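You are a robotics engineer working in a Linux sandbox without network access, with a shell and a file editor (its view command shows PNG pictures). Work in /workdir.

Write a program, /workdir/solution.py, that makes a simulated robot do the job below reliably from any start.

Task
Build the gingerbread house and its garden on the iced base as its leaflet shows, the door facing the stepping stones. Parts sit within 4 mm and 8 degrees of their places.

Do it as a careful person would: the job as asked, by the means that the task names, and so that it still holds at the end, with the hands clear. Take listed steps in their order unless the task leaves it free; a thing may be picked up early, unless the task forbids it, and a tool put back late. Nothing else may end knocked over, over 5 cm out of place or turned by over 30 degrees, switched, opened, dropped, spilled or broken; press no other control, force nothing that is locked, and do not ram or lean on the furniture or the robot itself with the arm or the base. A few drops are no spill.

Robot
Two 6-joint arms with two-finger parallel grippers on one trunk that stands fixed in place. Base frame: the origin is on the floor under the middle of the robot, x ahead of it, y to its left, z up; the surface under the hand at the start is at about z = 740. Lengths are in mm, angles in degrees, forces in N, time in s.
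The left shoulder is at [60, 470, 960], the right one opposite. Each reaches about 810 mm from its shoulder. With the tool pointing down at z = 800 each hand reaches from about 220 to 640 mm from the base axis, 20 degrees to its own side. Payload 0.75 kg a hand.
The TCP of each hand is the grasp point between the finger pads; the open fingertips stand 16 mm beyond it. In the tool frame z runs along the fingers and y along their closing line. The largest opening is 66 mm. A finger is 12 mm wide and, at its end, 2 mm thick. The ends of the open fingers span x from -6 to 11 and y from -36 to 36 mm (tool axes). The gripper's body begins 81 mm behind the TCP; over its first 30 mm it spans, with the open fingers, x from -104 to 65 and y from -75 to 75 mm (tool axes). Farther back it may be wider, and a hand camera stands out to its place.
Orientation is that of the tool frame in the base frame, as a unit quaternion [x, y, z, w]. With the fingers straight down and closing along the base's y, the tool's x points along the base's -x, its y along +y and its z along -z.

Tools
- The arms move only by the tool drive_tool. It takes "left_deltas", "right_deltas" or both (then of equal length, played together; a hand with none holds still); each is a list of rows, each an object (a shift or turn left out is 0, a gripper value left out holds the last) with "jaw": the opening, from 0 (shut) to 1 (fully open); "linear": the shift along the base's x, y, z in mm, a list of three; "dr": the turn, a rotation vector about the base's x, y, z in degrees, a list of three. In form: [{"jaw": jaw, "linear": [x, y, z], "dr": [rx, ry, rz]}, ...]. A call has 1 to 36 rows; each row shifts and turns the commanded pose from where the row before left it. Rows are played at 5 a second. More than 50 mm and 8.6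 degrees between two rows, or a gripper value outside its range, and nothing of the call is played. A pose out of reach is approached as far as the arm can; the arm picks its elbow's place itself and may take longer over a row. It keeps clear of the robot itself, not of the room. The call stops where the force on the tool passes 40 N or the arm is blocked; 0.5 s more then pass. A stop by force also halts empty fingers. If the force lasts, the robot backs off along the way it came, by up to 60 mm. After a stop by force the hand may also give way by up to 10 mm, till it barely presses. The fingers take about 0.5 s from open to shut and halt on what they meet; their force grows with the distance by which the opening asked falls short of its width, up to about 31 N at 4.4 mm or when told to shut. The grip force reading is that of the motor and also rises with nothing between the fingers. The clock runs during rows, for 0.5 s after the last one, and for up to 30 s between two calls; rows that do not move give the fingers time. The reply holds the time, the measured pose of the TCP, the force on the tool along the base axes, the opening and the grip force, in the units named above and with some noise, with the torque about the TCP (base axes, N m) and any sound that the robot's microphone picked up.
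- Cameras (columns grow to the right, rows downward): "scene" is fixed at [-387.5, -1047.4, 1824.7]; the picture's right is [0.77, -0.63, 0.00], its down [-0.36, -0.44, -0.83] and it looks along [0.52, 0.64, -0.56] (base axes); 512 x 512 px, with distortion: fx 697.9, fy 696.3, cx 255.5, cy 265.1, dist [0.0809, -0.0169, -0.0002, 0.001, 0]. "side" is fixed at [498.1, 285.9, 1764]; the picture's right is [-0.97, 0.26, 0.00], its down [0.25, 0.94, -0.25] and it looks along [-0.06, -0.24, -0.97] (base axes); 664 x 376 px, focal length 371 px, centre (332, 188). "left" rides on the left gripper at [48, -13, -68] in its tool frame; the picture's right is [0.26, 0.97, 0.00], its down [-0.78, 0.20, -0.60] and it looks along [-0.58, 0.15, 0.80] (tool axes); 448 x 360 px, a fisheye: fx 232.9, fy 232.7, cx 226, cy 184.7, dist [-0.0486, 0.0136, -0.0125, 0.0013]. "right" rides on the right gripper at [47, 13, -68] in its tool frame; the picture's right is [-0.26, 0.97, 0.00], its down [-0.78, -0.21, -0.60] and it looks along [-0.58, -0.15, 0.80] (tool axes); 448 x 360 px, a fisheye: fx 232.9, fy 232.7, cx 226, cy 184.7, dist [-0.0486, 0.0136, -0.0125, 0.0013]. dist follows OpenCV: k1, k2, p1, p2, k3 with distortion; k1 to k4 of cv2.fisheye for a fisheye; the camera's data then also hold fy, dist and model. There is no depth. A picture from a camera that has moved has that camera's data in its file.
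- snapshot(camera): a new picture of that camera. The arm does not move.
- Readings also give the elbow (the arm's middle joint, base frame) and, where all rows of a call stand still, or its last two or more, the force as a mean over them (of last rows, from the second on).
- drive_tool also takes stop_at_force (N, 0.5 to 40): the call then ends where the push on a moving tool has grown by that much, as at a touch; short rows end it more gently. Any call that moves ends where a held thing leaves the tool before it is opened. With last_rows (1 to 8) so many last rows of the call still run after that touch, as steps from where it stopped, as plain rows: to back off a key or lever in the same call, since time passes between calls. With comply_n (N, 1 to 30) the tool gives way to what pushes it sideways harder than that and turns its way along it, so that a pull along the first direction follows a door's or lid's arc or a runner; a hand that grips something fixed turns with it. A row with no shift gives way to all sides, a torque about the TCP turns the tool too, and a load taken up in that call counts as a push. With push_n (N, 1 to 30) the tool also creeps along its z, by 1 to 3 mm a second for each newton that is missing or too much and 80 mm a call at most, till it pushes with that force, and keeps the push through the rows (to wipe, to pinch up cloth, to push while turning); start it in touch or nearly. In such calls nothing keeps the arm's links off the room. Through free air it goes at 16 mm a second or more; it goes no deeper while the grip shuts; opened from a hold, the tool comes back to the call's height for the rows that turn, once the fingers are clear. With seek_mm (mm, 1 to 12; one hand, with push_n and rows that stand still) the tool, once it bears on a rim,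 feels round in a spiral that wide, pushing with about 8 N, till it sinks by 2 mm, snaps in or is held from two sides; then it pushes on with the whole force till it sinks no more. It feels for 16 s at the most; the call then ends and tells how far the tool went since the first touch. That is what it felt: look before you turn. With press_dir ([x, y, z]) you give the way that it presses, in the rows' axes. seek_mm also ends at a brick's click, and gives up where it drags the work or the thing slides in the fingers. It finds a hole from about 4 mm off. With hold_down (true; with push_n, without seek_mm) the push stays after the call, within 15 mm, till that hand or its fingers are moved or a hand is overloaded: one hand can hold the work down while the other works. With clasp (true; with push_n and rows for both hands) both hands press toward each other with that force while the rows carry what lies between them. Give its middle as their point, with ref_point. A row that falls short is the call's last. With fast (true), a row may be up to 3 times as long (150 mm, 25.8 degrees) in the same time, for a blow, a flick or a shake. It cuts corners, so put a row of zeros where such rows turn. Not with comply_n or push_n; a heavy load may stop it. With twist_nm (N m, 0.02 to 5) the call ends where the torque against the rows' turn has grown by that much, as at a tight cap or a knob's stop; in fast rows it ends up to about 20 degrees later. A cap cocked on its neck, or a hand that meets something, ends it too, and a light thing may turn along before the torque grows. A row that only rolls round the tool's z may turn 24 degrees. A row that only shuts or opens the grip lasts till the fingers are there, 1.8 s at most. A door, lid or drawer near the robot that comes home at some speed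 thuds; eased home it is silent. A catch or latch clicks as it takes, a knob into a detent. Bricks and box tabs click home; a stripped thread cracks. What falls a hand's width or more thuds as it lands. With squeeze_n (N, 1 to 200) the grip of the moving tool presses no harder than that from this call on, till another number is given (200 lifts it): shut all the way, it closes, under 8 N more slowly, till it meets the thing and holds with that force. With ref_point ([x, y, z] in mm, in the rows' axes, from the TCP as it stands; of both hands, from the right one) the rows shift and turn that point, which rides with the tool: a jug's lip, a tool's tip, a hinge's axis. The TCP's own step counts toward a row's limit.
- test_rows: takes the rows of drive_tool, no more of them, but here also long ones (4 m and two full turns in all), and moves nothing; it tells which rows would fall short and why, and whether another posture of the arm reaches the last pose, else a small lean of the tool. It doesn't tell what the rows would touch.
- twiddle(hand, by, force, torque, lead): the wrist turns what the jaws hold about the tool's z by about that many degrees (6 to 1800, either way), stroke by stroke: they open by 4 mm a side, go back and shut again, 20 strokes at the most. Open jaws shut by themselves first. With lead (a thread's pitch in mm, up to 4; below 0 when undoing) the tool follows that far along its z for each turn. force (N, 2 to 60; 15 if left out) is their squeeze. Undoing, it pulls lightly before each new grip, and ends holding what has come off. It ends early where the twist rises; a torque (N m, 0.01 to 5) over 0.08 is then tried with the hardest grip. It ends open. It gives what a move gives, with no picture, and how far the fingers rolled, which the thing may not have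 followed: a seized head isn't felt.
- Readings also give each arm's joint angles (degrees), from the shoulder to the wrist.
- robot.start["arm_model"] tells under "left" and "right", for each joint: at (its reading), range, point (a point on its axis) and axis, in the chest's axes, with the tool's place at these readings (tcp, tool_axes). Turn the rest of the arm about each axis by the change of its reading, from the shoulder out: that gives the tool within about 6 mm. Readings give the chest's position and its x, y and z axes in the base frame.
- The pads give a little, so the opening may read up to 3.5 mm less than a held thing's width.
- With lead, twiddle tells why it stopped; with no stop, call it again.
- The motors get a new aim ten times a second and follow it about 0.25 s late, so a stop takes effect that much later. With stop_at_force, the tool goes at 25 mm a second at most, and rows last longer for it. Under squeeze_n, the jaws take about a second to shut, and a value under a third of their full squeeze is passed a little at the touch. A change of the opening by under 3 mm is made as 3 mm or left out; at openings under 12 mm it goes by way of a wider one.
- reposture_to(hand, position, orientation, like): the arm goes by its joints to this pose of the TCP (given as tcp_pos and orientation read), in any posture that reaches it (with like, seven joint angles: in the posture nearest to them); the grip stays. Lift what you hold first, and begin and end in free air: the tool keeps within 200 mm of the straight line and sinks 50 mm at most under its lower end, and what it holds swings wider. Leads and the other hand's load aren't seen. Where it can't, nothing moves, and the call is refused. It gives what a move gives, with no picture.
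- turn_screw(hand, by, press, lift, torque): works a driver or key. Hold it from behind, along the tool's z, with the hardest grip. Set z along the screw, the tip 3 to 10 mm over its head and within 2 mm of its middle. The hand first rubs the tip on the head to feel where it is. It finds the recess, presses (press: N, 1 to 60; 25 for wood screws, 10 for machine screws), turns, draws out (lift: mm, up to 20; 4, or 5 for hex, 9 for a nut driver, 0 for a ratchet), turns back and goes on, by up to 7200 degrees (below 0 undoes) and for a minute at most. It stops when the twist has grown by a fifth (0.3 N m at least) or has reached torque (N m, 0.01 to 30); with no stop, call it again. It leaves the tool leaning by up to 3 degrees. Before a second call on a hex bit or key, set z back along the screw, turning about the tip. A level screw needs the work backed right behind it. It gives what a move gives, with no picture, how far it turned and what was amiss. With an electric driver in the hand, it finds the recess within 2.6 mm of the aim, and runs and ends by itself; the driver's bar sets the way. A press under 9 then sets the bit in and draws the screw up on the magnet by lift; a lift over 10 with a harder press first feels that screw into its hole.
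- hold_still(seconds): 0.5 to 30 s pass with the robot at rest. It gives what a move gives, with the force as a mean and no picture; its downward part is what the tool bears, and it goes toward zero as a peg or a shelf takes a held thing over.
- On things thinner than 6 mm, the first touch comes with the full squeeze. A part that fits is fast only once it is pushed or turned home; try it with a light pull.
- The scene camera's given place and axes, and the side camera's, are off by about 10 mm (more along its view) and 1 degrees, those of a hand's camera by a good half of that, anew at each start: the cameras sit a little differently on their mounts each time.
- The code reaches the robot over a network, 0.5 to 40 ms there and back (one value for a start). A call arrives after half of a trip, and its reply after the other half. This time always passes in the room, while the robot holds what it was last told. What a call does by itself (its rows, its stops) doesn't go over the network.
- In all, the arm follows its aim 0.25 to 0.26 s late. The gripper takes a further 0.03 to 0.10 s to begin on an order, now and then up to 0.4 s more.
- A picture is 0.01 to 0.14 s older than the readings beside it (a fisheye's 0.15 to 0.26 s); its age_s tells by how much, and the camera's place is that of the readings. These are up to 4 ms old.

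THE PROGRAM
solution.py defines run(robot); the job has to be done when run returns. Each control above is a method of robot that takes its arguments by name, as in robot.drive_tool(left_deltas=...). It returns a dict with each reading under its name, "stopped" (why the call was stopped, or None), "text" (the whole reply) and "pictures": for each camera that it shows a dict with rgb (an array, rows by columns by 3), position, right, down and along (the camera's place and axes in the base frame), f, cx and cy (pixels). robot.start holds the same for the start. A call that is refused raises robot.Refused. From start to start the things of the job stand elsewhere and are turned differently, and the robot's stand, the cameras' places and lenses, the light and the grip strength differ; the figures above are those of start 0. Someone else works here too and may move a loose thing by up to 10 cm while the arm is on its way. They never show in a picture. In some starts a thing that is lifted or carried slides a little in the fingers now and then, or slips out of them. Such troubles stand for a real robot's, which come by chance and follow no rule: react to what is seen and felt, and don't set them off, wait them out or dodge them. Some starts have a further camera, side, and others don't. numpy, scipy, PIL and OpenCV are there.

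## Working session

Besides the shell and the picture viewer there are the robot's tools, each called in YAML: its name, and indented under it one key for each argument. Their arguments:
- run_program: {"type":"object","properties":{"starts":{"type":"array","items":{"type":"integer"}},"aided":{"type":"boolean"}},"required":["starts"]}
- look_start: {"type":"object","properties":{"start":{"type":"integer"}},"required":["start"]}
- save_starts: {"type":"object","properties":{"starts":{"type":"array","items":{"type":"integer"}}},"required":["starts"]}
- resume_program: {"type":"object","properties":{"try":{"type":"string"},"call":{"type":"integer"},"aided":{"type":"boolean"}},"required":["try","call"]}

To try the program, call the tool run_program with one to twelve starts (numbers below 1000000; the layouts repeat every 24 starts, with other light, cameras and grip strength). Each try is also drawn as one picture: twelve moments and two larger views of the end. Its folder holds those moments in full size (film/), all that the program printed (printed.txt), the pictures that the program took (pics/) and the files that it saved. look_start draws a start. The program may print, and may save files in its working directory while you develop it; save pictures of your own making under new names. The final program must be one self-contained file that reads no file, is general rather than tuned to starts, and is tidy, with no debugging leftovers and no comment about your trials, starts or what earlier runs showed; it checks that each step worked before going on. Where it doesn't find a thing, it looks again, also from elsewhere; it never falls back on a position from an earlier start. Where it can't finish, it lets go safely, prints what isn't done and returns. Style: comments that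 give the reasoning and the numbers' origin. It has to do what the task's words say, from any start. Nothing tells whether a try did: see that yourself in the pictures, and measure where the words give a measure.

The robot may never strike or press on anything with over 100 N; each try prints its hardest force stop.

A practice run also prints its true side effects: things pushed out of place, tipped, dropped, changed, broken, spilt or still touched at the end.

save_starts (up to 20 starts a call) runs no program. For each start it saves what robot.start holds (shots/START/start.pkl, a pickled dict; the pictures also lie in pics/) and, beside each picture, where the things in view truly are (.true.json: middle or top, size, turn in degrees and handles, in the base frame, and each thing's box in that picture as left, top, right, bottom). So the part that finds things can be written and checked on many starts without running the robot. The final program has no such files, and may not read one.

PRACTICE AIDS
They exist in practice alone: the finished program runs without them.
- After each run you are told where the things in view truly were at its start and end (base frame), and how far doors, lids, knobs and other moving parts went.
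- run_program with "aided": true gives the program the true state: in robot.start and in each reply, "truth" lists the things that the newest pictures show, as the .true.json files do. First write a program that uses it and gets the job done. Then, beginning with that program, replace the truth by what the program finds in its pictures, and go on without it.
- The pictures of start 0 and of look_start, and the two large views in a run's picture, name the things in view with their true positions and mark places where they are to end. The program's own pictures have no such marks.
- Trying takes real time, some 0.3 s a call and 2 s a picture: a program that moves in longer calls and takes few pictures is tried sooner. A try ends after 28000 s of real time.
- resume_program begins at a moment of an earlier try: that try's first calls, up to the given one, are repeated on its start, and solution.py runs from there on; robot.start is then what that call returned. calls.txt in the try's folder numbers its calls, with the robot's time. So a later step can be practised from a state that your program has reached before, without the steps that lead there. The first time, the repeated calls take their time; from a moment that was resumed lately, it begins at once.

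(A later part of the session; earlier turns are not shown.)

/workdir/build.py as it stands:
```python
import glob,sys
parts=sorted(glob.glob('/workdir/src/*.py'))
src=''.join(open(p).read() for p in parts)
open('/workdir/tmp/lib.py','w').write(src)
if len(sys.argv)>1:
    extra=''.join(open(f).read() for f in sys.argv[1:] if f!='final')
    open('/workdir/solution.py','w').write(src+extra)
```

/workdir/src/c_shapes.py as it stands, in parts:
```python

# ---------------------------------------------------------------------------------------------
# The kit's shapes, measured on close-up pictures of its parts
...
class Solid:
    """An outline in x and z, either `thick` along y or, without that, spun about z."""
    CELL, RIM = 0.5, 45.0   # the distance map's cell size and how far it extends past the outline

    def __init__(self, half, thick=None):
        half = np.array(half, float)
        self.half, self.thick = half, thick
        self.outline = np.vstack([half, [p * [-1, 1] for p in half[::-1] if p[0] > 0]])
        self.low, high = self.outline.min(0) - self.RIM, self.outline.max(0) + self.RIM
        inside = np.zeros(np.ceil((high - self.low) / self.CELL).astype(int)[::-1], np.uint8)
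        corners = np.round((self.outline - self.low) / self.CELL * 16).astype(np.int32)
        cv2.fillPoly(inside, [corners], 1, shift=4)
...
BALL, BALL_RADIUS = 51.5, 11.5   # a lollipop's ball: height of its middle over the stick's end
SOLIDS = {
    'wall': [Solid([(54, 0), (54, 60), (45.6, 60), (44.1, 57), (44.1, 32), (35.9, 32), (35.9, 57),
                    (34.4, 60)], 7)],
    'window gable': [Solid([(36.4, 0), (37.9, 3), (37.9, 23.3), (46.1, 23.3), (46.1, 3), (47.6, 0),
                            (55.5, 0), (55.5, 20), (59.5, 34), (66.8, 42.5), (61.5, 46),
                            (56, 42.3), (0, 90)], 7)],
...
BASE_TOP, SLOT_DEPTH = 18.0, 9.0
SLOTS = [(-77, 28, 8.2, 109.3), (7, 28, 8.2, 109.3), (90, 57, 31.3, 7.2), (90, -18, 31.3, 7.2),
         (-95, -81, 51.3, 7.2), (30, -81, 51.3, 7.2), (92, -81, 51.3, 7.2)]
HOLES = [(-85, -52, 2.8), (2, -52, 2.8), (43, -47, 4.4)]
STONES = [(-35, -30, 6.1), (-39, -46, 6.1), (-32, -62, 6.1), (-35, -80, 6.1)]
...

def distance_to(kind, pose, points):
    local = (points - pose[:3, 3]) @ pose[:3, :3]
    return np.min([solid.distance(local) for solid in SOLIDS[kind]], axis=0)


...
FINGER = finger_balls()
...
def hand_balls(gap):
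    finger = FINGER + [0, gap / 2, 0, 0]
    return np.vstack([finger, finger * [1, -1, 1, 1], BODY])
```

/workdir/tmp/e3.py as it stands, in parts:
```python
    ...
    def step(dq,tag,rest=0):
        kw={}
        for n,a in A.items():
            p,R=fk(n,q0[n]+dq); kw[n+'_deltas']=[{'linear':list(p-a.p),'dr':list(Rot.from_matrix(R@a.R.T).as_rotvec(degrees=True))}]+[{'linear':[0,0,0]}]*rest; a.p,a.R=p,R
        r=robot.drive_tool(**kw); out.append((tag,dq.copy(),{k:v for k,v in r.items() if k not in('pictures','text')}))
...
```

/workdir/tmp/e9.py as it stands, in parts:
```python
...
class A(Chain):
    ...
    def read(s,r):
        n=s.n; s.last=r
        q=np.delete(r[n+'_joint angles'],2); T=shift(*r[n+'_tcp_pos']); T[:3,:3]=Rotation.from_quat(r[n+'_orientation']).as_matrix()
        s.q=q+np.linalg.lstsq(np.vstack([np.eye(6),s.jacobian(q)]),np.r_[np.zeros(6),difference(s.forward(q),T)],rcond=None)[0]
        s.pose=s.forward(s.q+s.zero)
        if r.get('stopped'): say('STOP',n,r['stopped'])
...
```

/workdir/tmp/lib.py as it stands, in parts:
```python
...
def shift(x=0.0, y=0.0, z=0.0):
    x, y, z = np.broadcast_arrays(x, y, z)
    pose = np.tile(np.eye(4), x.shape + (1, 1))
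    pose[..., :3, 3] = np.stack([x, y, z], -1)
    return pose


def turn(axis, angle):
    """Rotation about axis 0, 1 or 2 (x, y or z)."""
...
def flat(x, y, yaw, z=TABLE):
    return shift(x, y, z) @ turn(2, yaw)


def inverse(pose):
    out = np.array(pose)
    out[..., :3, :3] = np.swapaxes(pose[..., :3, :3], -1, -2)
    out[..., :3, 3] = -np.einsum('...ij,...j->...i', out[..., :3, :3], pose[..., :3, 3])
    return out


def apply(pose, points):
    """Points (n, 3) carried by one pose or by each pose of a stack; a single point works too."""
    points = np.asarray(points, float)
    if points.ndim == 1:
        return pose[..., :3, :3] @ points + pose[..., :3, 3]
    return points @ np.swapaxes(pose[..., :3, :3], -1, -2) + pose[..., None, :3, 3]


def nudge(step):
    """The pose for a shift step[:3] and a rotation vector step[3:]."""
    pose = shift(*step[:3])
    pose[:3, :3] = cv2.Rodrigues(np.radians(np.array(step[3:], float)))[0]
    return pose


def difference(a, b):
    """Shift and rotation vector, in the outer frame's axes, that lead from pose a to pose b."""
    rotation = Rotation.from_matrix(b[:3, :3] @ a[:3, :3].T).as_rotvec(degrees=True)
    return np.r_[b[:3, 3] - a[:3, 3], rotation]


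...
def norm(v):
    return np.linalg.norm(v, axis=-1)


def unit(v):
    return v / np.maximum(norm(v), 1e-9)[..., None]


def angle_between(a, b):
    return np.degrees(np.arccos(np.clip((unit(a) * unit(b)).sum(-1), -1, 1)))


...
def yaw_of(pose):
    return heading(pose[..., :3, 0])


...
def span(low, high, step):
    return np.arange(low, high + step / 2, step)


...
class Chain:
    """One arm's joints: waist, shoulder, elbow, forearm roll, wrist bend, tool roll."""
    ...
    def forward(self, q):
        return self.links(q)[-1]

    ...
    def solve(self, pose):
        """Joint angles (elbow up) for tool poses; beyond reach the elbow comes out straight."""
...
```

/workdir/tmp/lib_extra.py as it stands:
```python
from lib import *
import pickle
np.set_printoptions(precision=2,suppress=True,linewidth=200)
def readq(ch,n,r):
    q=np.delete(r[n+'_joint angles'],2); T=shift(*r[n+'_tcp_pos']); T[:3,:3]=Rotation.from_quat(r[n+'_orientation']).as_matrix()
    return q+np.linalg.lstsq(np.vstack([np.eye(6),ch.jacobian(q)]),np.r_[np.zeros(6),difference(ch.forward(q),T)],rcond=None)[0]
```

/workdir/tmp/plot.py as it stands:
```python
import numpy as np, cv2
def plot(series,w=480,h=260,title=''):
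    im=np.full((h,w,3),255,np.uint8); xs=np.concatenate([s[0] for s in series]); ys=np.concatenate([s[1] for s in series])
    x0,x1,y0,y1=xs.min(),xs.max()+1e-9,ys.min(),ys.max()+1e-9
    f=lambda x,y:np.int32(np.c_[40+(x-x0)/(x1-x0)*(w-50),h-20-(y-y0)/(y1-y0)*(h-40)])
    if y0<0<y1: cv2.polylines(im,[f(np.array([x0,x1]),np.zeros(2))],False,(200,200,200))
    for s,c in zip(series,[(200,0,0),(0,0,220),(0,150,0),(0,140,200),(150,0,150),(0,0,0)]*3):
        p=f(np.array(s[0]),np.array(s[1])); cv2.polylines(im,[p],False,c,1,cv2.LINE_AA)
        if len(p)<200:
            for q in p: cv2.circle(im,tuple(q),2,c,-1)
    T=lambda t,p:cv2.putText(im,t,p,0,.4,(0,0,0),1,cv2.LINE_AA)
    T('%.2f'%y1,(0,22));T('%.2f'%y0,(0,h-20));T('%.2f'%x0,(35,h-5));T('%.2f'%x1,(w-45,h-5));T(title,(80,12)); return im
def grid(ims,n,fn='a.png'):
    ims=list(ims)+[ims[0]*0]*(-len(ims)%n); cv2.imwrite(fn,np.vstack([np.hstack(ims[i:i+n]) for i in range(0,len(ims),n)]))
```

View /workdir/tmp/all1.png

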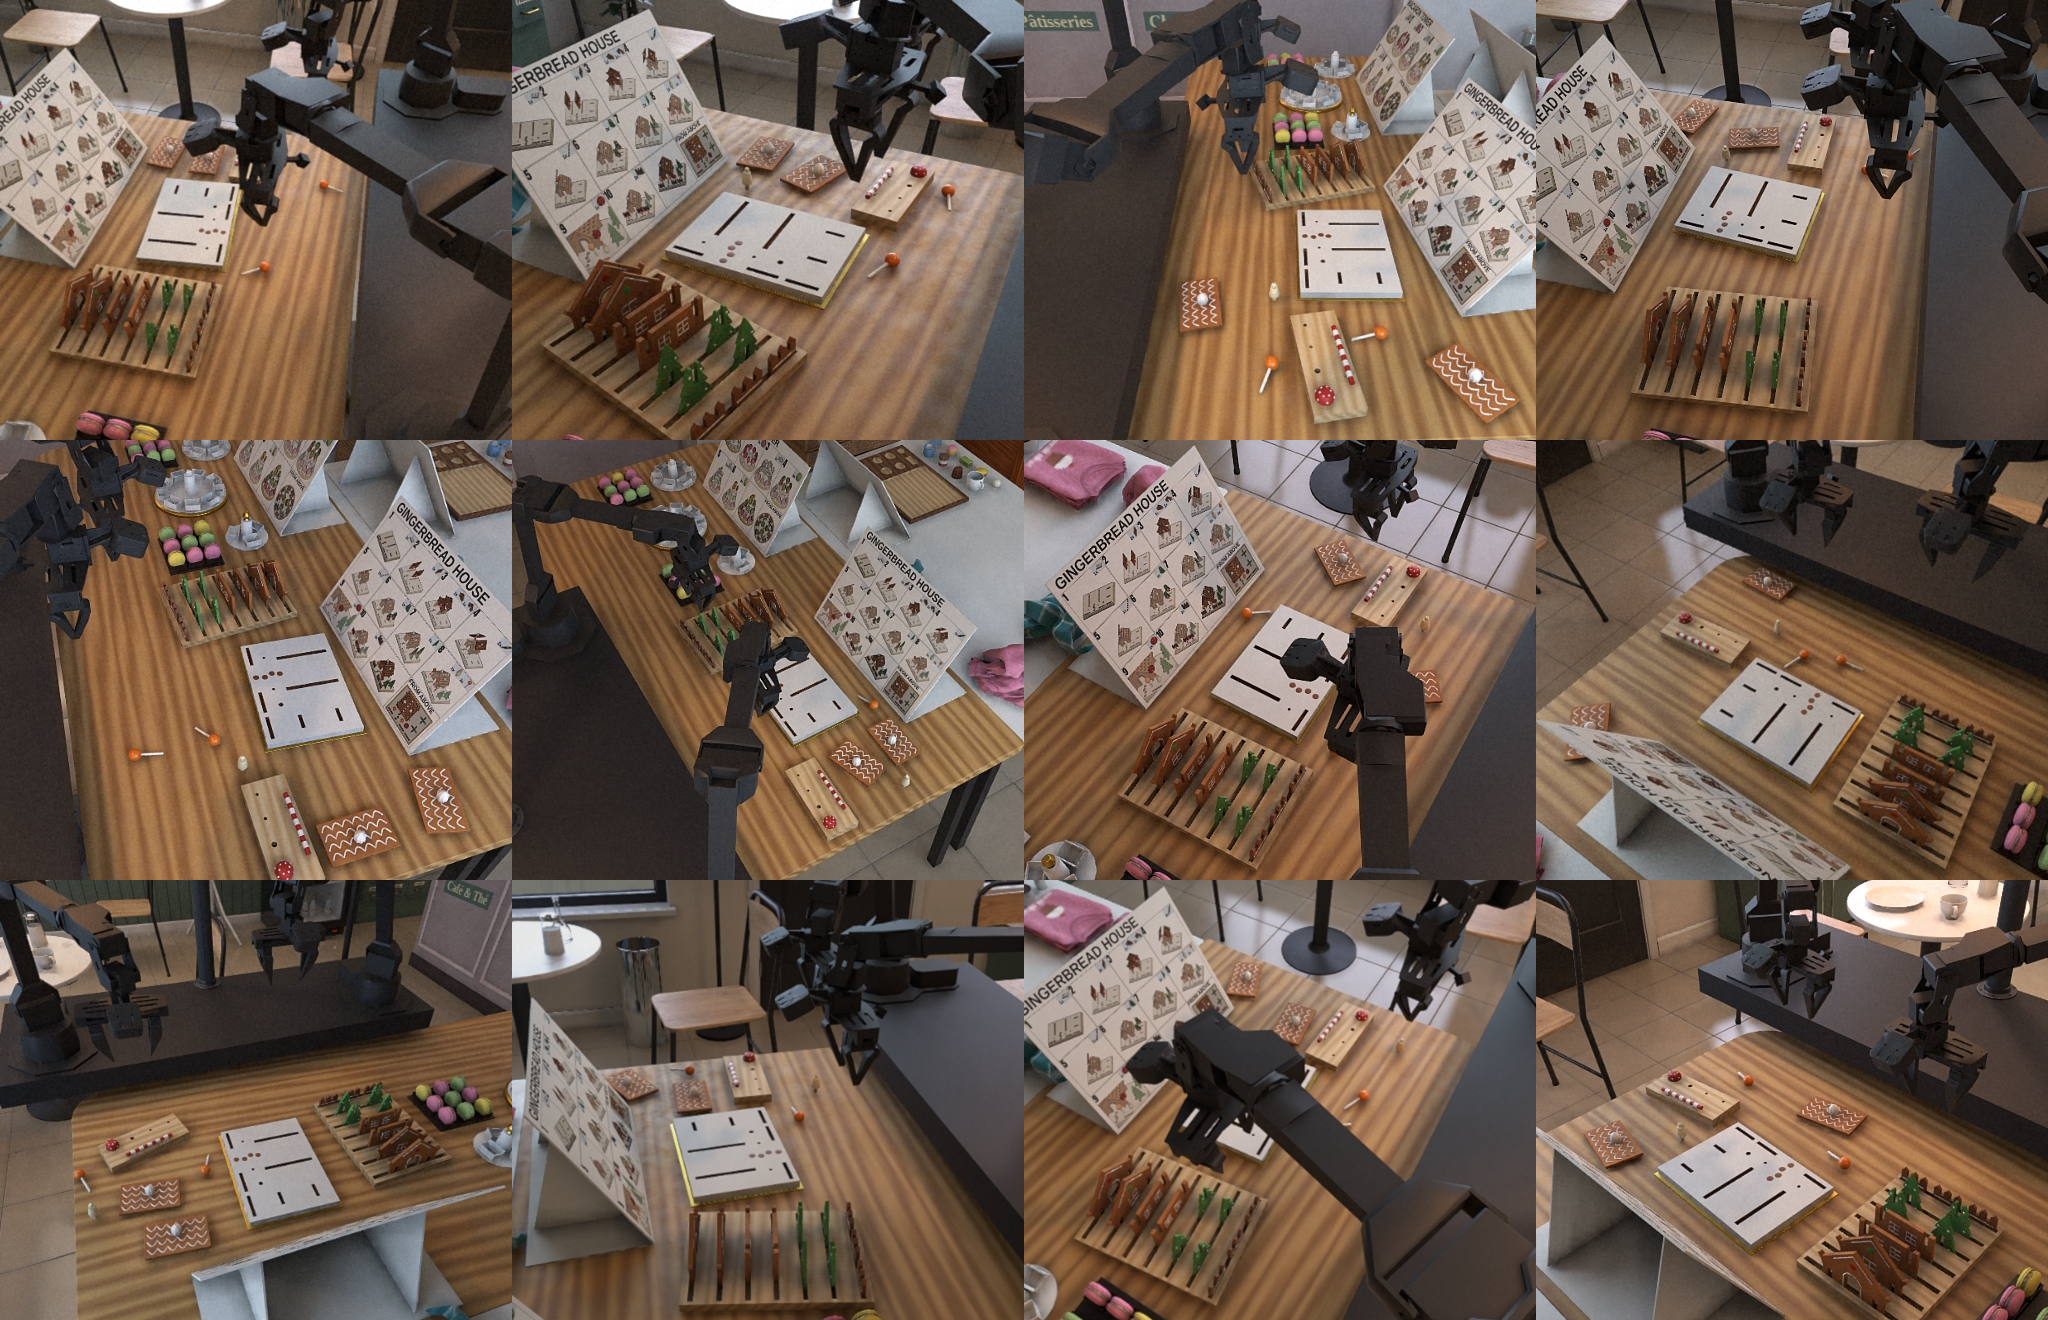

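```bash
cd /workdir/tmp; cat > chk2.py <<'EOF'
from lib_extra import *
for f in ('005_start0','005_start9','007_start0'):
  log=pickle.load(open(f'../runs/{f}/log.pkl','rb'))
  for n in('left','right'):
    ch=Chain(n); Ms=[]
    for l in log:
        if l['hand']!=n: continue
        p=l['pic']; C=shift(*p['position']); C[:3,:3]=np.array([p['right'],p['down'],p['along']]).T
        Ms.append(inverse(ch.forward(readq(ch,n,l['read'])))@C)
    D=np.array([difference(Ms[0],M) for M in Ms]); print(f,n,len(D),np.mean(Ms,0)[:3,3],D.std(0),np.mean(Ms,0)[:3,2].round(4).tolist())
    br=[np.percentile(l['pic']['rgb'][40:130,100:350].reshape(-1,3),97,axis=0) for l in log if l['hand']==n]; print(np.array(br)[:12].astype(int).tolist())
EOF
python3 chk2.py
```

```text
005_start0 left 24 [ 47.47 -12.74 -67.45] [0.26 0.15 0.15 0.04 0.02 0.03] [-0.5777, 0.1529, 0.8018]
[[224, 217, 214], [228, 222, 220], [228, 220, 217], [219, 214, 211], [224, 218, 216], [223, 220, 219], [233, 227, 224], [233, 226, 223], [218, 213, 211], [221, 217, 217], [229, 223, 221], [204, 198, 195]]
005_start0 right 24 [ 47.62  12.49 -68.56] [0.26 0.29 0.18 0.04 0.04 0.03] [-0.5771, -0.1531, 0.8022]
[[218, 207, 201], [212, 201, 196], [215, 204, 198], [200, 191, 184], [238, 226, 219], [220, 208, 202], [238, 227, 220], [213, 201, 194], [231, 219, 210], [205, 196, 190], [223, 206, 199], [199, 190, 184]]
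005_start9 left 24 [ 47.64 -12.36 -67.44] [0.3  0.19 0.16 0.04 0.03 0.03] [-0.5776, 0.1526, 0.8019]
[[221, 208, 201], [233, 217, 209], [208, 194, 187], [218, 203, 196], [213, 201, 195], [206, 194, 187], [208, 195, 188], [214, 202, 196], [205, 190, 183], [216, 205, 199], [201, 191, 187], [195, 182, 174]]
005_start9 right 24 [ 47.07  12.66 -68.4 ] [0.3  0.46 0.19 0.04 0.04 0.04] [-0.5768, -0.1534, 0.8023]
[[253, 239, 235], [244, 230, 227], [240, 230, 230], [240, 229, 229], [240, 227, 224], [225, 218, 221], [234, 220, 215], [252, 241, 239], [249, 233, 227], [236, 223, 218], [238, 225, 222], [237, 225, 221]]
007_start0 left 30 [ 47.3  -12.72 -67.49] [0.19 0.22 0.13 0.04 0.03 0.03] [-0.5777, 0.1531, 0.8018]
[[219, 212, 210], [194, 188, 186], [200, 194, 192], [201, 195, 193], [196, 189, 188], [199, 193, 191], [127, 99, 74], [125, 94, 64], [137, 103, 72], [189, 181, 177], [157, 128, 98], [154, 127, 99]]
007_start0 right 23 [ 47.49  12.45 -68.61] [0.23 0.15 0.14 0.02 0.02 0.04] [-0.5769, -0.1533, 0.8023]
[[211, 201, 195], [196, 187, 181], [204, 194, 189], [197, 188, 182], [194, 185, 180], [177, 169, 164], [197, 186, 181], [192, 182, 176], [194, 184, 179], [184, 174, 169], [186, 176, 171], [204, 193, 185]]
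```

```bash
cd /workdir; df -h . | tail -1; rm -f tmp/V.pkl tmp/V2.pkl; python3 - <<'EOF'
import re
s=open('src/c_shapes.py').read()
s=s.replace('''    CELL, RIM = 0.5, 45.0   # the distance map's cell size and how far it extends past the outline
''','''    CELL, RIM = 0.5, 60.0   # the distance map's cell size and how far it extends past the outline
''')
a=s.index('def distance_to'); b=s.index('# ------',a)
s=s[:a]+'''class Thing:
    """Something on the table or in a hand."""

    def __init__(self, kind, pose):
        self.kind, self.pose = kind, pose
        self.seat = None   # once built in: its pose on the base
        solids = SOLIDS[kind]
        low = np.min([solid.centre - solid.size for solid in solids], axis=0)
        high = np.max([solid.centre + solid.size for solid in solids], axis=0)
        self.middle, self.size = (low + high) / 2, (high - low) / 2

    @property
    def centre(self):
        return apply(self.pose, self.middle)

    def distance(self, points, within=55.0):
        """From the surface, negative inside; past `within` the bounding box stands in for it."""
        local = (points - self.pose[:3, 3]) @ self.pose[:3, :3]
        out = norm(np.maximum(np.abs(local - self.middle) - self.size, 0))
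        near = out < within
        out[near] = np.min([solid.distance(local[near]) for solid in SOLIDS[self.kind]], axis=0)
        return out


'''+s[b:]
open('src/c_shapes.py','w').write(s)
EOF
cat > src/d_edges.py <<'EOF'


# ---------------------------------------------------------------------------------------------
# The edges by which each kind shows in a picture
# ---------------------------------------------------------------------------------------------
# An edge sample is a row of ten numbers: a point, two unit vectors and a flag. On a solid the
# vectors are the normals of the faces that meet there, and the sample shows where the camera sees
# just one of them. With the flag set it is painted on a face: the vectors are that face's normal
# and the way out of the coloured patch.

def samples(points, first, second, painted=False):
    points, first, second = (a.reshape(-1, 3) for a in np.broadcast_arrays(points, first, second))
    return np.c_[points, first, second, np.full(len(points), float(painted))]


def along(corners, step):
    """Points along an open, anticlockwise 2D polyline, each with its outward normal."""
    points, normals = [], []
    for a, b in zip(corners[:-1], corners[1:]):
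        count = max(1, round(norm(b - a) / step))
        points += [a + (b - a) * (k + 0.5) / count for k in range(count)]
        normals += [unit(b - a)[::-1] * [1, -1]] * count
    return np.array(points), np.array(normals)


def solid_edges(solid, step=3.5):
    if solid.thick:
        loop = np.vstack([solid.outline, solid.outline[:1]])
        points, normals = (np.insert(a, 1, 0, axis=1) for a in along(loop, step))
        corners, sides = np.insert(solid.outline, 1, 0, axis=1), along(loop, 1e6)[1]
        sides = np.insert(sides, 1, 0, axis=1)
        return np.vstack([row for side in (Y, -Y) for row in (
            samples(points + side * solid.thick / 2, normals, side),
            samples(corners + side * solid.thick / 5, sides, np.roll(sides, 1, axis=0)))])

    def spun(flat_points, offset=0.0):
        return apply(turn(2, span(0, 345, 15) + offset), np.insert(flat_points, 1, 0, axis=1))

    points, normals = along(solid.half, step)
    sides = np.vstack([[0, -1], along(solid.half, 1e6)[1], [0, 1]])
    rims = solid.half[:, 0] > 2
    return np.vstack([samples(spun(points), spun(normals, -7.5), spun(normals, 7.5)),
                      samples(spun(solid.half[rims]), spun(sides[:-1][rims]),
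                              spun(sides[1:][rims]))[::2]])


def opening_edges(corners, height, step):
    """The rim of a slot, hole or stone in a level face whose colour lies outside it."""
    points, normals = along(np.vstack([corners, corners[:1]]), step)
    return samples(np.insert(points, 2, height, axis=1), Z, -np.insert(normals, 2, 0, axis=1), True)


def slot_edges(x, y, length, width, height):
    corners = np.array([(1, -1), (1, 1), (-1, 1), (-1, -1)]) * [length / 2, width / 2] + [x, y]
    return opening_edges(corners, height, 4.0 if max(length, width) < 60 else 7.0)


def hole_edges(x, y, radius, height):
    corners = apply(turn(2, span(0, 324, 36)), X * radius / np.cos(np.radians(18)))[:, :2]
    return opening_edges(corners + [x, y], height, 1e6)


def top_edges(solid, step):
    edges = solid_edges(solid, step)
    return edges[edges[:, 2] > solid.half[:, 1].max() - 0.1]


def scallop_edges():
    """A roof's icing: four rows of six arcs, 2.2 mm wide, that bulge toward the eave."""
    row, arc, phase = grid((-28.5, -12, 4.5, 21), span(-47, 47, 18.8), (-0.3, -0.1, 0.1, 0.3))
    points = np.c_[row + 10.5 * np.cos(np.pi * phase), arc + 18.8 * phase, 0 * row + 6.8]
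    out = unit(np.c_[0 * row + 18.8, 10.5 * np.pi * np.sin(np.pi * phase), 0 * row])
    return np.vstack([samples(points + 1.1 * side * out, Z, side * out, True) for side in (1, -1)])


def lollipop_edges():
    edges = solid_edges(SOLIDS['lollipop'][0])
    on_ball = edges[:, 2] > BALL - BALL_RADIUS + 1
    return {'orange': edges[on_ball], 'white': edges[~on_ball]}


RACK_TOP, RACK_SLOTS = 16.0, span(-123, 123, 41)
BAND = 112 / 11   # the candy stick's eleven bands are red and white by turns
EDGES = {kind: {colour: solid_edges(SOLIDS[kind][0], step)} for kind, colour, step in (
    ('wall', 'ginger', 5), ('window gable', 'ginger', 5), ('door gable', 'ginger', 5),
    ('footed tree', 'green', 3.5), ('pointed tree', 'green', 3.5), ('fence', 'cocoa', 3.5),
    ('stem', 'cream', 2.5), ('cap', 'red', 2.5))}
EDGES['lollipop'] = lollipop_edges()
EDGES['roof'] = {'ginger': solid_edges(SOLIDS['roof'][0], 7), 'white': scallop_edges()}
EDGES['candy stick'] = {'red': np.vstack([
    solid_edges(Solid([(4.5, z - BAND / 2), (4.5, z + BAND / 2)]))
    for z in BAND * span(-5, 5, 2)])}
EDGES['base'] = {'white': np.vstack([top_edges(SOLIDS['base'][1], 12)]
                                    + [slot_edges(*slot, BASE_TOP) for slot in SLOTS]
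                                    + [hole_edges(*hole, BASE_TOP) for hole in HOLES + STONES])}
EDGES['rack'] = {'wood': np.vstack([top_edges(SOLIDS['rack'][0], 14)] + [
    slot_edges(x, 0, 8.2, 186, RACK_TOP) for x in RACK_SLOTS])}
EDGES['block'] = {'wood': solid_edges(SOLIDS['block'][0], 7)}
EOF
cat > src/e_vision.py <<'EOF'


# ---------------------------------------------------------------------------------------------
# Pictures
# ---------------------------------------------------------------------------------------------

# A colour is a list of limits (a, b, l, c): each asks that a ln(R/G) + b ln(G/B) + l ln(G/level)
# + c be positive, and is met in full at 0.5. `level` is the green of the table in that picture.
COLOURS = {
    'white': [(0, -1.3, 1.3, 0.2)],
    'wood': [(0, -1, 1.2, 1.0)],
    'ginger': [(6, 0, 0, -3.2)],
    'green': [(-3, 0, 0, 0.2)],
    'cocoa': [(0, 0, -2, -1.2)],
    'orange': [(4, 0, 0, -2.6)],
    'red': [(3, 0, 0, -2.6)],
    'cream': [(0, -2, 2, 0.6)],
}


class View:
    """One picture of a hand camera, with the camera's pose (x right, y down, z along)."""
    FIELD = 57.0   # degrees off the axis at which the fisheye's round picture ends

    def __init__(self, picture, pose, hands):
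        self.rgb, self.pose, self.hands = np.float32(picture['rgb']), pose, hands
        self.focal = np.array([picture['f'], picture['fy']])
        self.middle = np.array([picture['cx'], picture['cy']])
        self.lens = [*picture['dist'][3::-1], 1.0]
        self.balance = np.ones(3, np.float32)
        self.maps = {}

    @property
    def eye(self):
        return self.pose[:3, 3]

    def project(self, points):
        local = (points - self.eye) @ self.pose[:3, :3]
        sideways = norm(local[..., :2]) + 1e-9
        angle = np.minimum(np.arctan2(sideways, local[..., 2]), 1.3)
        scale = angle * np.polyval(self.lens, angle ** 2) / sideways
        return local[..., :2] * scale[..., None] * self.focal + self.middle

    def frames(self, points):
        """Which points fall within the picture, a few pixels from its border."""
        pixels = self.project(points)
        return ((angle_between(points - self.eye, self.pose[:3, 2]) < self.FIELD)
                & (pixels > 4).all(-1) & (pixels < np.array(self.rgb.shape[1::-1]) - 5).all(-1))

    def shows(self, points, things=()):
        return self.frames(points) & in_sight(self.eye, points, self.hands, things)

    def tints(self):
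        """ln(R/G), ln(G/B) and ln(G/level) for each pixel; the 6 keeps dark grain quiet."""
        logs = np.log(cv2.GaussianBlur(self.rgb, (0, 0), 0.6) * self.balance + 6)
        red, green, blue = np.moveaxis(logs, -1, 0)
        wooden = (green - blue > 0.25) & (red - green > 0.15) & (red - green < 0.5)
        level = np.percentile(green[wooden], 60) if wooden.mean() > 0.01 else np.log(110)
        return np.dstack([red - green, green - blue, green - level])

    def likeness(self, colour):
        """How much each pixel looks like that colour, from 0 to 1."""
        if 'tints' not in self.maps:
            self.maps['tints'] = self.tints()
        if colour not in self.maps:
            limits = np.float32(COLOURS[colour])
            worst = (self.maps['tints'] @ limits[:, :3].T + limits[:, 3]).min(-1)
            self.maps[colour] = np.clip(worst + 0.5, 0, 1)
        return self.maps[colour]

    def slope(self, colour, blur):
        """The gradient of the blurred likeness, scaled to 1 across a clean edge."""
        smooth = cv2.GaussianBlur(self.likeness(colour), (0, 0), blur)
        return np.dstack(np.gradient(smooth)[::-1]) * np.float32(2.5 * np.hypot(blur, 1))


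def in_sight(eye, points, balls, things):
    """Which points the eye sees past the balls (the arms) and the things."""
    reach = norm(eye - points)
    way = (eye - points) / reach[:, None]
    centres = balls[:, :3] - eye
    depth = np.clip(-way @ centres.T, 0, reach[:, None])
    miss = (centres ** 2).sum(1) + depth * (depth + 2 * way @ centres.T)
    free = (miss > (balls[:, 3] + 1) ** 2).all(1)
    steps = np.r_[span(1.5, 30, 1.5), span(34, 150, 4)]   # finer than the thinnest plate
    for thing in things:
        nearest = np.clip(((thing.centre - points) * way).sum(1), 0, reach)[:, None] * way + points
        rays = np.flatnonzero(free & (norm(nearest - thing.centre) < norm(thing.size)))
        if len(rays):
            marched = points[rays, None] + way[rays, None] * steps[:, None]
            free[rays] = (thing.distance(marched, 0.5) > -0.3).all(1)
    return free


def sample(image, pixels):
    pixels = np.float32(pixels)
    return cv2.remap(image, pixels[..., 0], pixels[..., 1], cv2.INTER_LINEAR,
                     borderMode=cv2.BORDER_REPLICATE)


def showing(edges, eye):
    """The edge samples that face an eye: their points, the ways out across them, their courses."""
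    points, first, second, painted = edges[:, :3], edges[:, 3:6], edges[:, 6:9], edges[:, 9] > 0
    sight = unit(eye - points)
    a, b = (first * sight).sum(1, keepdims=True), (second * sight).sum(1, keepdims=True)
    out = unit(np.sign(a) * (a * second - b * first))
    keep = np.where(painted, a[:, 0] > 0.3, (a * b)[:, 0] < 0)
    return points[keep], out[keep], unit(np.cross(out, sight))[keep]


class Trace:
    """Where one colour's edges of a thing should lie in one view, and how they move with it."""

    def __init__(self, view, colour, thing, pivot, others):
        self.view, self.colour = view, colour
        eye = apply(inverse(thing.pose), view.eye)
        points, out, course = showing(EDGES[thing.kind][colour], eye)
        points = apply(thing.pose, points)
        out, course = out @ thing.pose[:3, :3].T, course @ thing.pose[:3, :3].T
        seen = view.shows(points + 0.8 * out, [thing, *others])
        points, out, course = points[seen], out[seen], course[seen]
        self.points, self.pixels = points, view.project(points)
        self.course = unit(view.project(points + 0.1 * course) - self.pixels)
        self.out = self.course[:, ::-1] * [1, -1]
        self.out *= np.sign(((view.project(points + 0.1 * out) - self.pixels) * self.out).sum(1)
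                            )[:, None]
        axes = pivot[:3, :3].T[:, None]
        levers = np.radians(np.cross(axes, points - pivot[:3, 3]))
        moves = np.concatenate([axes + 0 * points, levers])
        self.motion = (view.project(points + 0.1 * moves) - self.pixels) / 0.1   # (6, n, 2)

    def agreement(self, steps, slope):
        """For each small step of the thing, the colour's summed fall across the edges."""
        pixels = self.pixels + np.tensordot(steps, self.motion, 1)
        return -(sample(slope, pixels) * np.float32(self.out)).sum((1, 2))

    def offsets(self, reach):
        """Pixels outward to the likeliest edge on each sample's normal, and how sure each is."""
        ticks = span(-reach - 2, reach + 2, 0.5)
        line = self.pixels[:, None] + ticks[:, None] * self.out[:, None]
        rgb = sum(sample(self.view.rgb, line + k * self.course[:, None]) for k in (-1, 0, 1)) / 3
        like = sample(self.view.likeness(self.colour), line)
        contrast = norm(rgb[:, 3:] - rgb[:, :-3])   # over 1.5 px, about the lens's blur
        contrast = (contrast[:, 1:] + contrast[:, :-1])[:, 2:-2] / 2
        inner, outer = like[:, :-8] / 2 + like[:, 1:-7] / 2, like[:, 8:] / 2 + like[:, 7:-1] / 2
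        # The colour should end here; a mere change of shade within it counts for less.
        fitting = np.clip(0.25 * inner + 1.5 * (inner - outer), 0, 1)
        best = np.clip((np.sqrt(contrast) * fitting).argmax(1), 1, contrast.shape[1] - 2)
        rows = np.arange(len(best))
        for _ in range(2):   # the colours choose the edge, the contrast's peak places it
            best = np.clip(best - 1 + np.argmax([contrast[rows, best + k] for k in (-1, 0, 1)], 0),
                           1, contrast.shape[1] - 2)
        before, peak, after = (contrast[rows, best + k] for k in (-1, 0, 1))
        fraction = 0.5 * (before - after) / np.minimum(before - 2 * peak + after, -1e-6)
        sure = fitting[rows, best] * np.clip(peak / 20 - 0.25, 0, 1) * (np.abs(fraction) <= 0.5)
        return ticks[4:-4][best] + 0.5 * np.clip(fraction, -0.5, 0.5), sure


class Fit:
    """A thing's pose, fitted to pictures from a guess.

    `spread` tells how far off the guess may be, as six deviations along and about the axes of
    `pivot`. The result has `pose`, `count` (edge samples in sight), `match` (the share of them
    that lie on a fitting edge) and `information` (what the pictures tell of the six values).
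    """

    def __init__(self, kind, guess, views, spread, others=(), pivot=None):
        self.thing, self.guess, self.views, self.others = Thing(kind, guess), guess, views, others
        self.pivot = guess @ shift(*self.thing.middle) if pivot is None else pivot
        self.spread, self.step = np.array(spread, float), np.zeros(6)
        self.count, self.match, self.information = 0, 0.0, np.zeros((6, 6))
        self.search()
        for reach in (3.0, 2.0, 1.5):
            self.refine(reach)

    @property
    def pose(self):
        return self.pivot @ nudge(self.step) @ inverse(self.pivot) @ self.guess

    @property
    def doubt(self):
        return np.sqrt(np.diag(np.linalg.inv(self.information + np.diag(self.spread ** -2))))

    def traces(self):
        self.thing.pose = self.pose
        pivot = self.pivot @ shift(*self.step[:3])
        traces = [Trace(view, colour, self.thing, pivot, self.others)
                  for view in self.views for colour in EDGES[self.thing.kind]]
        return [trace for trace in traces if len(trace.pixels)]

    def search(self):
        """Try many steps, then ever closer ones around the best, on ever sharper pictures."""
        random = np.random.default_rng(0)
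        for blur, shares in ((3.0, (1.0, 0.45, 0.25)), (1.2, (0.2, 0.1, 0.05))):
            traces, best = self.traces(), np.zeros((1, 6))
            count = sum(len(trace.pixels) for trace in traces)
            if not count:
                return
            slopes = [trace.view.slope(trace.colour, blur) for trace in traces]
            for share in shares:
                size = 1200 if share == 1 else 300
                steps = np.vstack([best, best[random.integers(len(best), size=size)]
                                   + random.normal(size=(size, 6)) * self.spread * share])
                score = sum(t.agreement(steps, slope) for t, slope in zip(traces, slopes)) / count
                score -= 0.003 * (((self.step + steps) / self.spread) ** 2).sum(1)
                best = steps[np.argsort(-score)[:12]]
            self.step = self.step + best[0]

    def refine(self, reach):
        traces = self.traces()
        self.count, self.match = sum(len(trace.pixels) for trace in traces), 0.0
        if self.count < 8:
            return
        offsets, sure = np.hstack([trace.offsets(reach) for trace in traces])
        rates = np.hstack([(trace.motion * trace.out).sum(-1) for trace in traces]).T
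        prior, change = np.diag(self.spread ** -2), np.zeros(6)
        for _ in range(6):
            # Errors of neighbouring samples go together, so each counts as if good to 0.6 px.
            weights = sure / (1 + ((offsets - rates @ change) / (0.35 * reach)) ** 2) / 0.6 ** 2
            self.information = rates.T @ (rates * weights[:, None])
            change = np.linalg.solve(self.information + prior,
                                     rates.T @ (weights * offsets) - prior @ self.step)
        self.step = self.step + change
        self.match = np.mean(np.minimum(2 * sure, 1) * (np.abs(offsets - rates @ change) < 1.0))


def sweep(kind, rest, views, others=(), count=3):
    """Likely poses, best first, for a thing that lies as in pose `rest`, anywhere on the table.

    The views are laid onto the level of its edges and matched with those edges at every yaw.
    """
    size = norm(Thing(kind, rest).size)
    cell = 3.0 if size > 90 else 1.6
    xs, ys = span(120, 860, cell), span(-600, 560, cell)
    marks = {}
    for colour, edges in EDGES[kind].items():
        points, out, _ = showing(edges, apply(inverse(rest), rest[:3, 3] + [30, 20, 3000]))
        marks[colour] = apply(rest, points), out @ rest[:3, :3].T
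    level = np.median(np.vstack([points for points, _ in marks.values()])[:, 2])
    ground = np.stack(np.broadcast_arrays(xs, ys[:, None], level), -1)
    coarse = ground[::4, ::4]
    total, maps = 1e-9, dict.fromkeys(marks, 0.0)
    for view in views:
        # Near and steep views show the most, and smear upright things the least.
        weight = ((view.eye[2] - level) * 250 / norm(coarse - view.eye) ** 2) ** 4
        weight *= view.shows(coarse.reshape(-1, 3), others).reshape(weight.shape)
        weight, pixels = (cv2.warpAffine(np.float32(a), np.eye(2, 3) * 4, ground.shape[1::-1],
                                         borderMode=cv2.BORDER_REPLICATE)
                          for a in (weight, view.project(coarse)))
        total = total + weight
        for colour in maps:
            maps[colour] = maps[colour] + weight * sample(view.likeness(colour), pixels)
    half = int(size / cell) + 4
    best, best_yaw = np.zeros(ground.shape[:2], np.float32), np.zeros(ground.shape[:2])
    maps = {colour: cv2.GaussianBlur(maps[colour] / total, (0, 0), 0.8) for colour in maps}
    is_round = SOLIDS[kind][0].thick is None and abs(rest[2, 2]) > 0.99
    for yaw in [0] if is_round else np.linspace(0, 360, int(2.6 * size / cell), endpoint=False):
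        score = 0.0
        for colour, (points, out) in marks.items():
            stencil = np.zeros((2 * half + 1,) * 2, np.float32)
            for side in (1, -1):
                spots = np.int32(np.round(apply(turn(2, yaw), points / cell - side * out))) + half
                np.add.at(stencil, (spots[:, 1], spots[:, 0]), side / len(spots) / len(marks))
            score = score + cv2.filter2D(maps[colour], -1, stencil)
        best_yaw[score > best], best = yaw, np.maximum(best, score)
    poses = []
    while len(poses) < count and best.max() > 0.04:
        row, column = np.unravel_index(best.argmax(), best.shape)
        poses.append(flat(xs[column], ys[row], best_yaw[row, column], 0) @ rest)
        cv2.circle(best, (int(column), int(row)), int(min(size / 2, 30) / cell), 0, -1)
    return poses
EOF
python3 build.py; cd tmp; cat > vt1.py <<'EOF'
from lib_extra import *
import time, json
from plot import grid as tile
def draw(view,things,others=(),k=1,hands=False):
    im=cv2.resize(np.uint8(view.rgb[...,::-1]),None,fx=k,fy=k,interpolation=cv2.INTER_CUBIC)
    if hands:
        for b in view.hands:
            p=view.project(b[None,:3])[0]; r=233*np.arcsin(min(1,b[3]/norm(b[:3]-view.eye))); cv2.circle(im,tuple(np.int32((p+.5)*k)),int(r*k),(255,120,0),1)
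    for t in things:
        for c in EDGES[t.kind]:
            tr=Trace(view,c,t,t.pose,[o for o in others if o is not t])
            if not len(tr.pixels): continue
            off,sure=tr.offsets(1.5)
            for p,o,s in zip(tr.pixels,off,sure): cv2.circle(im,tuple(np.int32(((p+.5)*k-.5)*8)),4*k,(0,255,0) if s>.3 and abs(o)<1 else (255,0,255),-1,cv2.LINE_AA,3)
    return im
def campose(p):
    C=shift(*p['position']); C[:3,:3]=Rotation.from_matrix(np.array([p['right'],p['down'],p['along']]).T).as_matrix(); return C
if __name__=='__main__':
    log=pickle.load(open('../runs/005_start9/log.pkl','rb')); ims=[]
    for l in log[::6]:
        n=l['hand']; ch=Chain(n); T=ch.forward(readq(ch,n,l['read'])); B=hand_balls(l['read'][n+'_finger_gap'])[:2*len(FINGER)]
        v=View(l['pic'],campose(l['pic']),np.c_[apply(T,B[:,:3]),B[:,3]])
        t0=time.time(); P=sweep('base',flat(0,0,0),[v],count=1); t1=time.time()
        f=Fit('base',P[0],[v],[8,8,12,4,4,2]); t2=time.time()
        print(n,P[0][:2,3],round(yaw_of(P[0])),f.step,f.count,round(f.match,2),f.doubt,round(t1-t0,2),round(t2-t1,2))
        ims.append(draw(v,[Thing('base',f.pose)],hands=len(ims)%4==0))
    tile(ims,4)
EOF
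python3 vt1.py
```

```text
/dev/vda        252G  2.0G   80G   3% /
left [444.   0.] 179 [ 4.97  2.03  8.44  1.05 -3.06  0.53] 268 1.0 [0.09 0.06 0.14 0.09 0.09 0.04] 0.8 0.04
left [453.  12.] -179 [ 1.89  0.24  2.9   0.91 -2.77 -1.38] 241 0.97 [0.15 0.14 0.12 0.09 0.06 0.06] 0.74 0.03
left [438.   0.] 179 [ 4.27  1.69  9.95  1.48 -3.41 -0.34] 236 1.0 [0.1  0.07 0.18 0.16 0.12 0.05] 0.75 0.03
left [444.   6.] 179 [ 3.18 -1.56  2.87  1.02 -3.35  0.37] 254 0.99 [0.18 0.07 0.17 0.13 0.09 0.05] 0.75 0.03
right [453.   9.] 171 [ 6.1  15.53  7.31 -2.26 -2.18  3.34] 223 1.0 [0.19 0.28 0.2  0.09 0.09 0.09] 0.79 0.03
right [453.   9.] 174 [ 6.3  11.42  9.47 -2.68 -1.6   1.1 ] 268 1.0 [0.1  0.08 0.12 0.09 0.06 0.05] 0.78 0.03
right [450.  15.] 174 [ 4.34 14.7  10.65 -2.54 -1.82  1.59] 217 1.0 [0.05 0.12 0.12 0.09 0.07 0.06] 0.78 0.03
right [444.  -3.] 174 [ 4.74  0.9   5.45 -2.84 -1.71  1.43] 287 1.0 [0.15 0.07 0.17 0.11 0.1  0.05] 0.76 0.03
```

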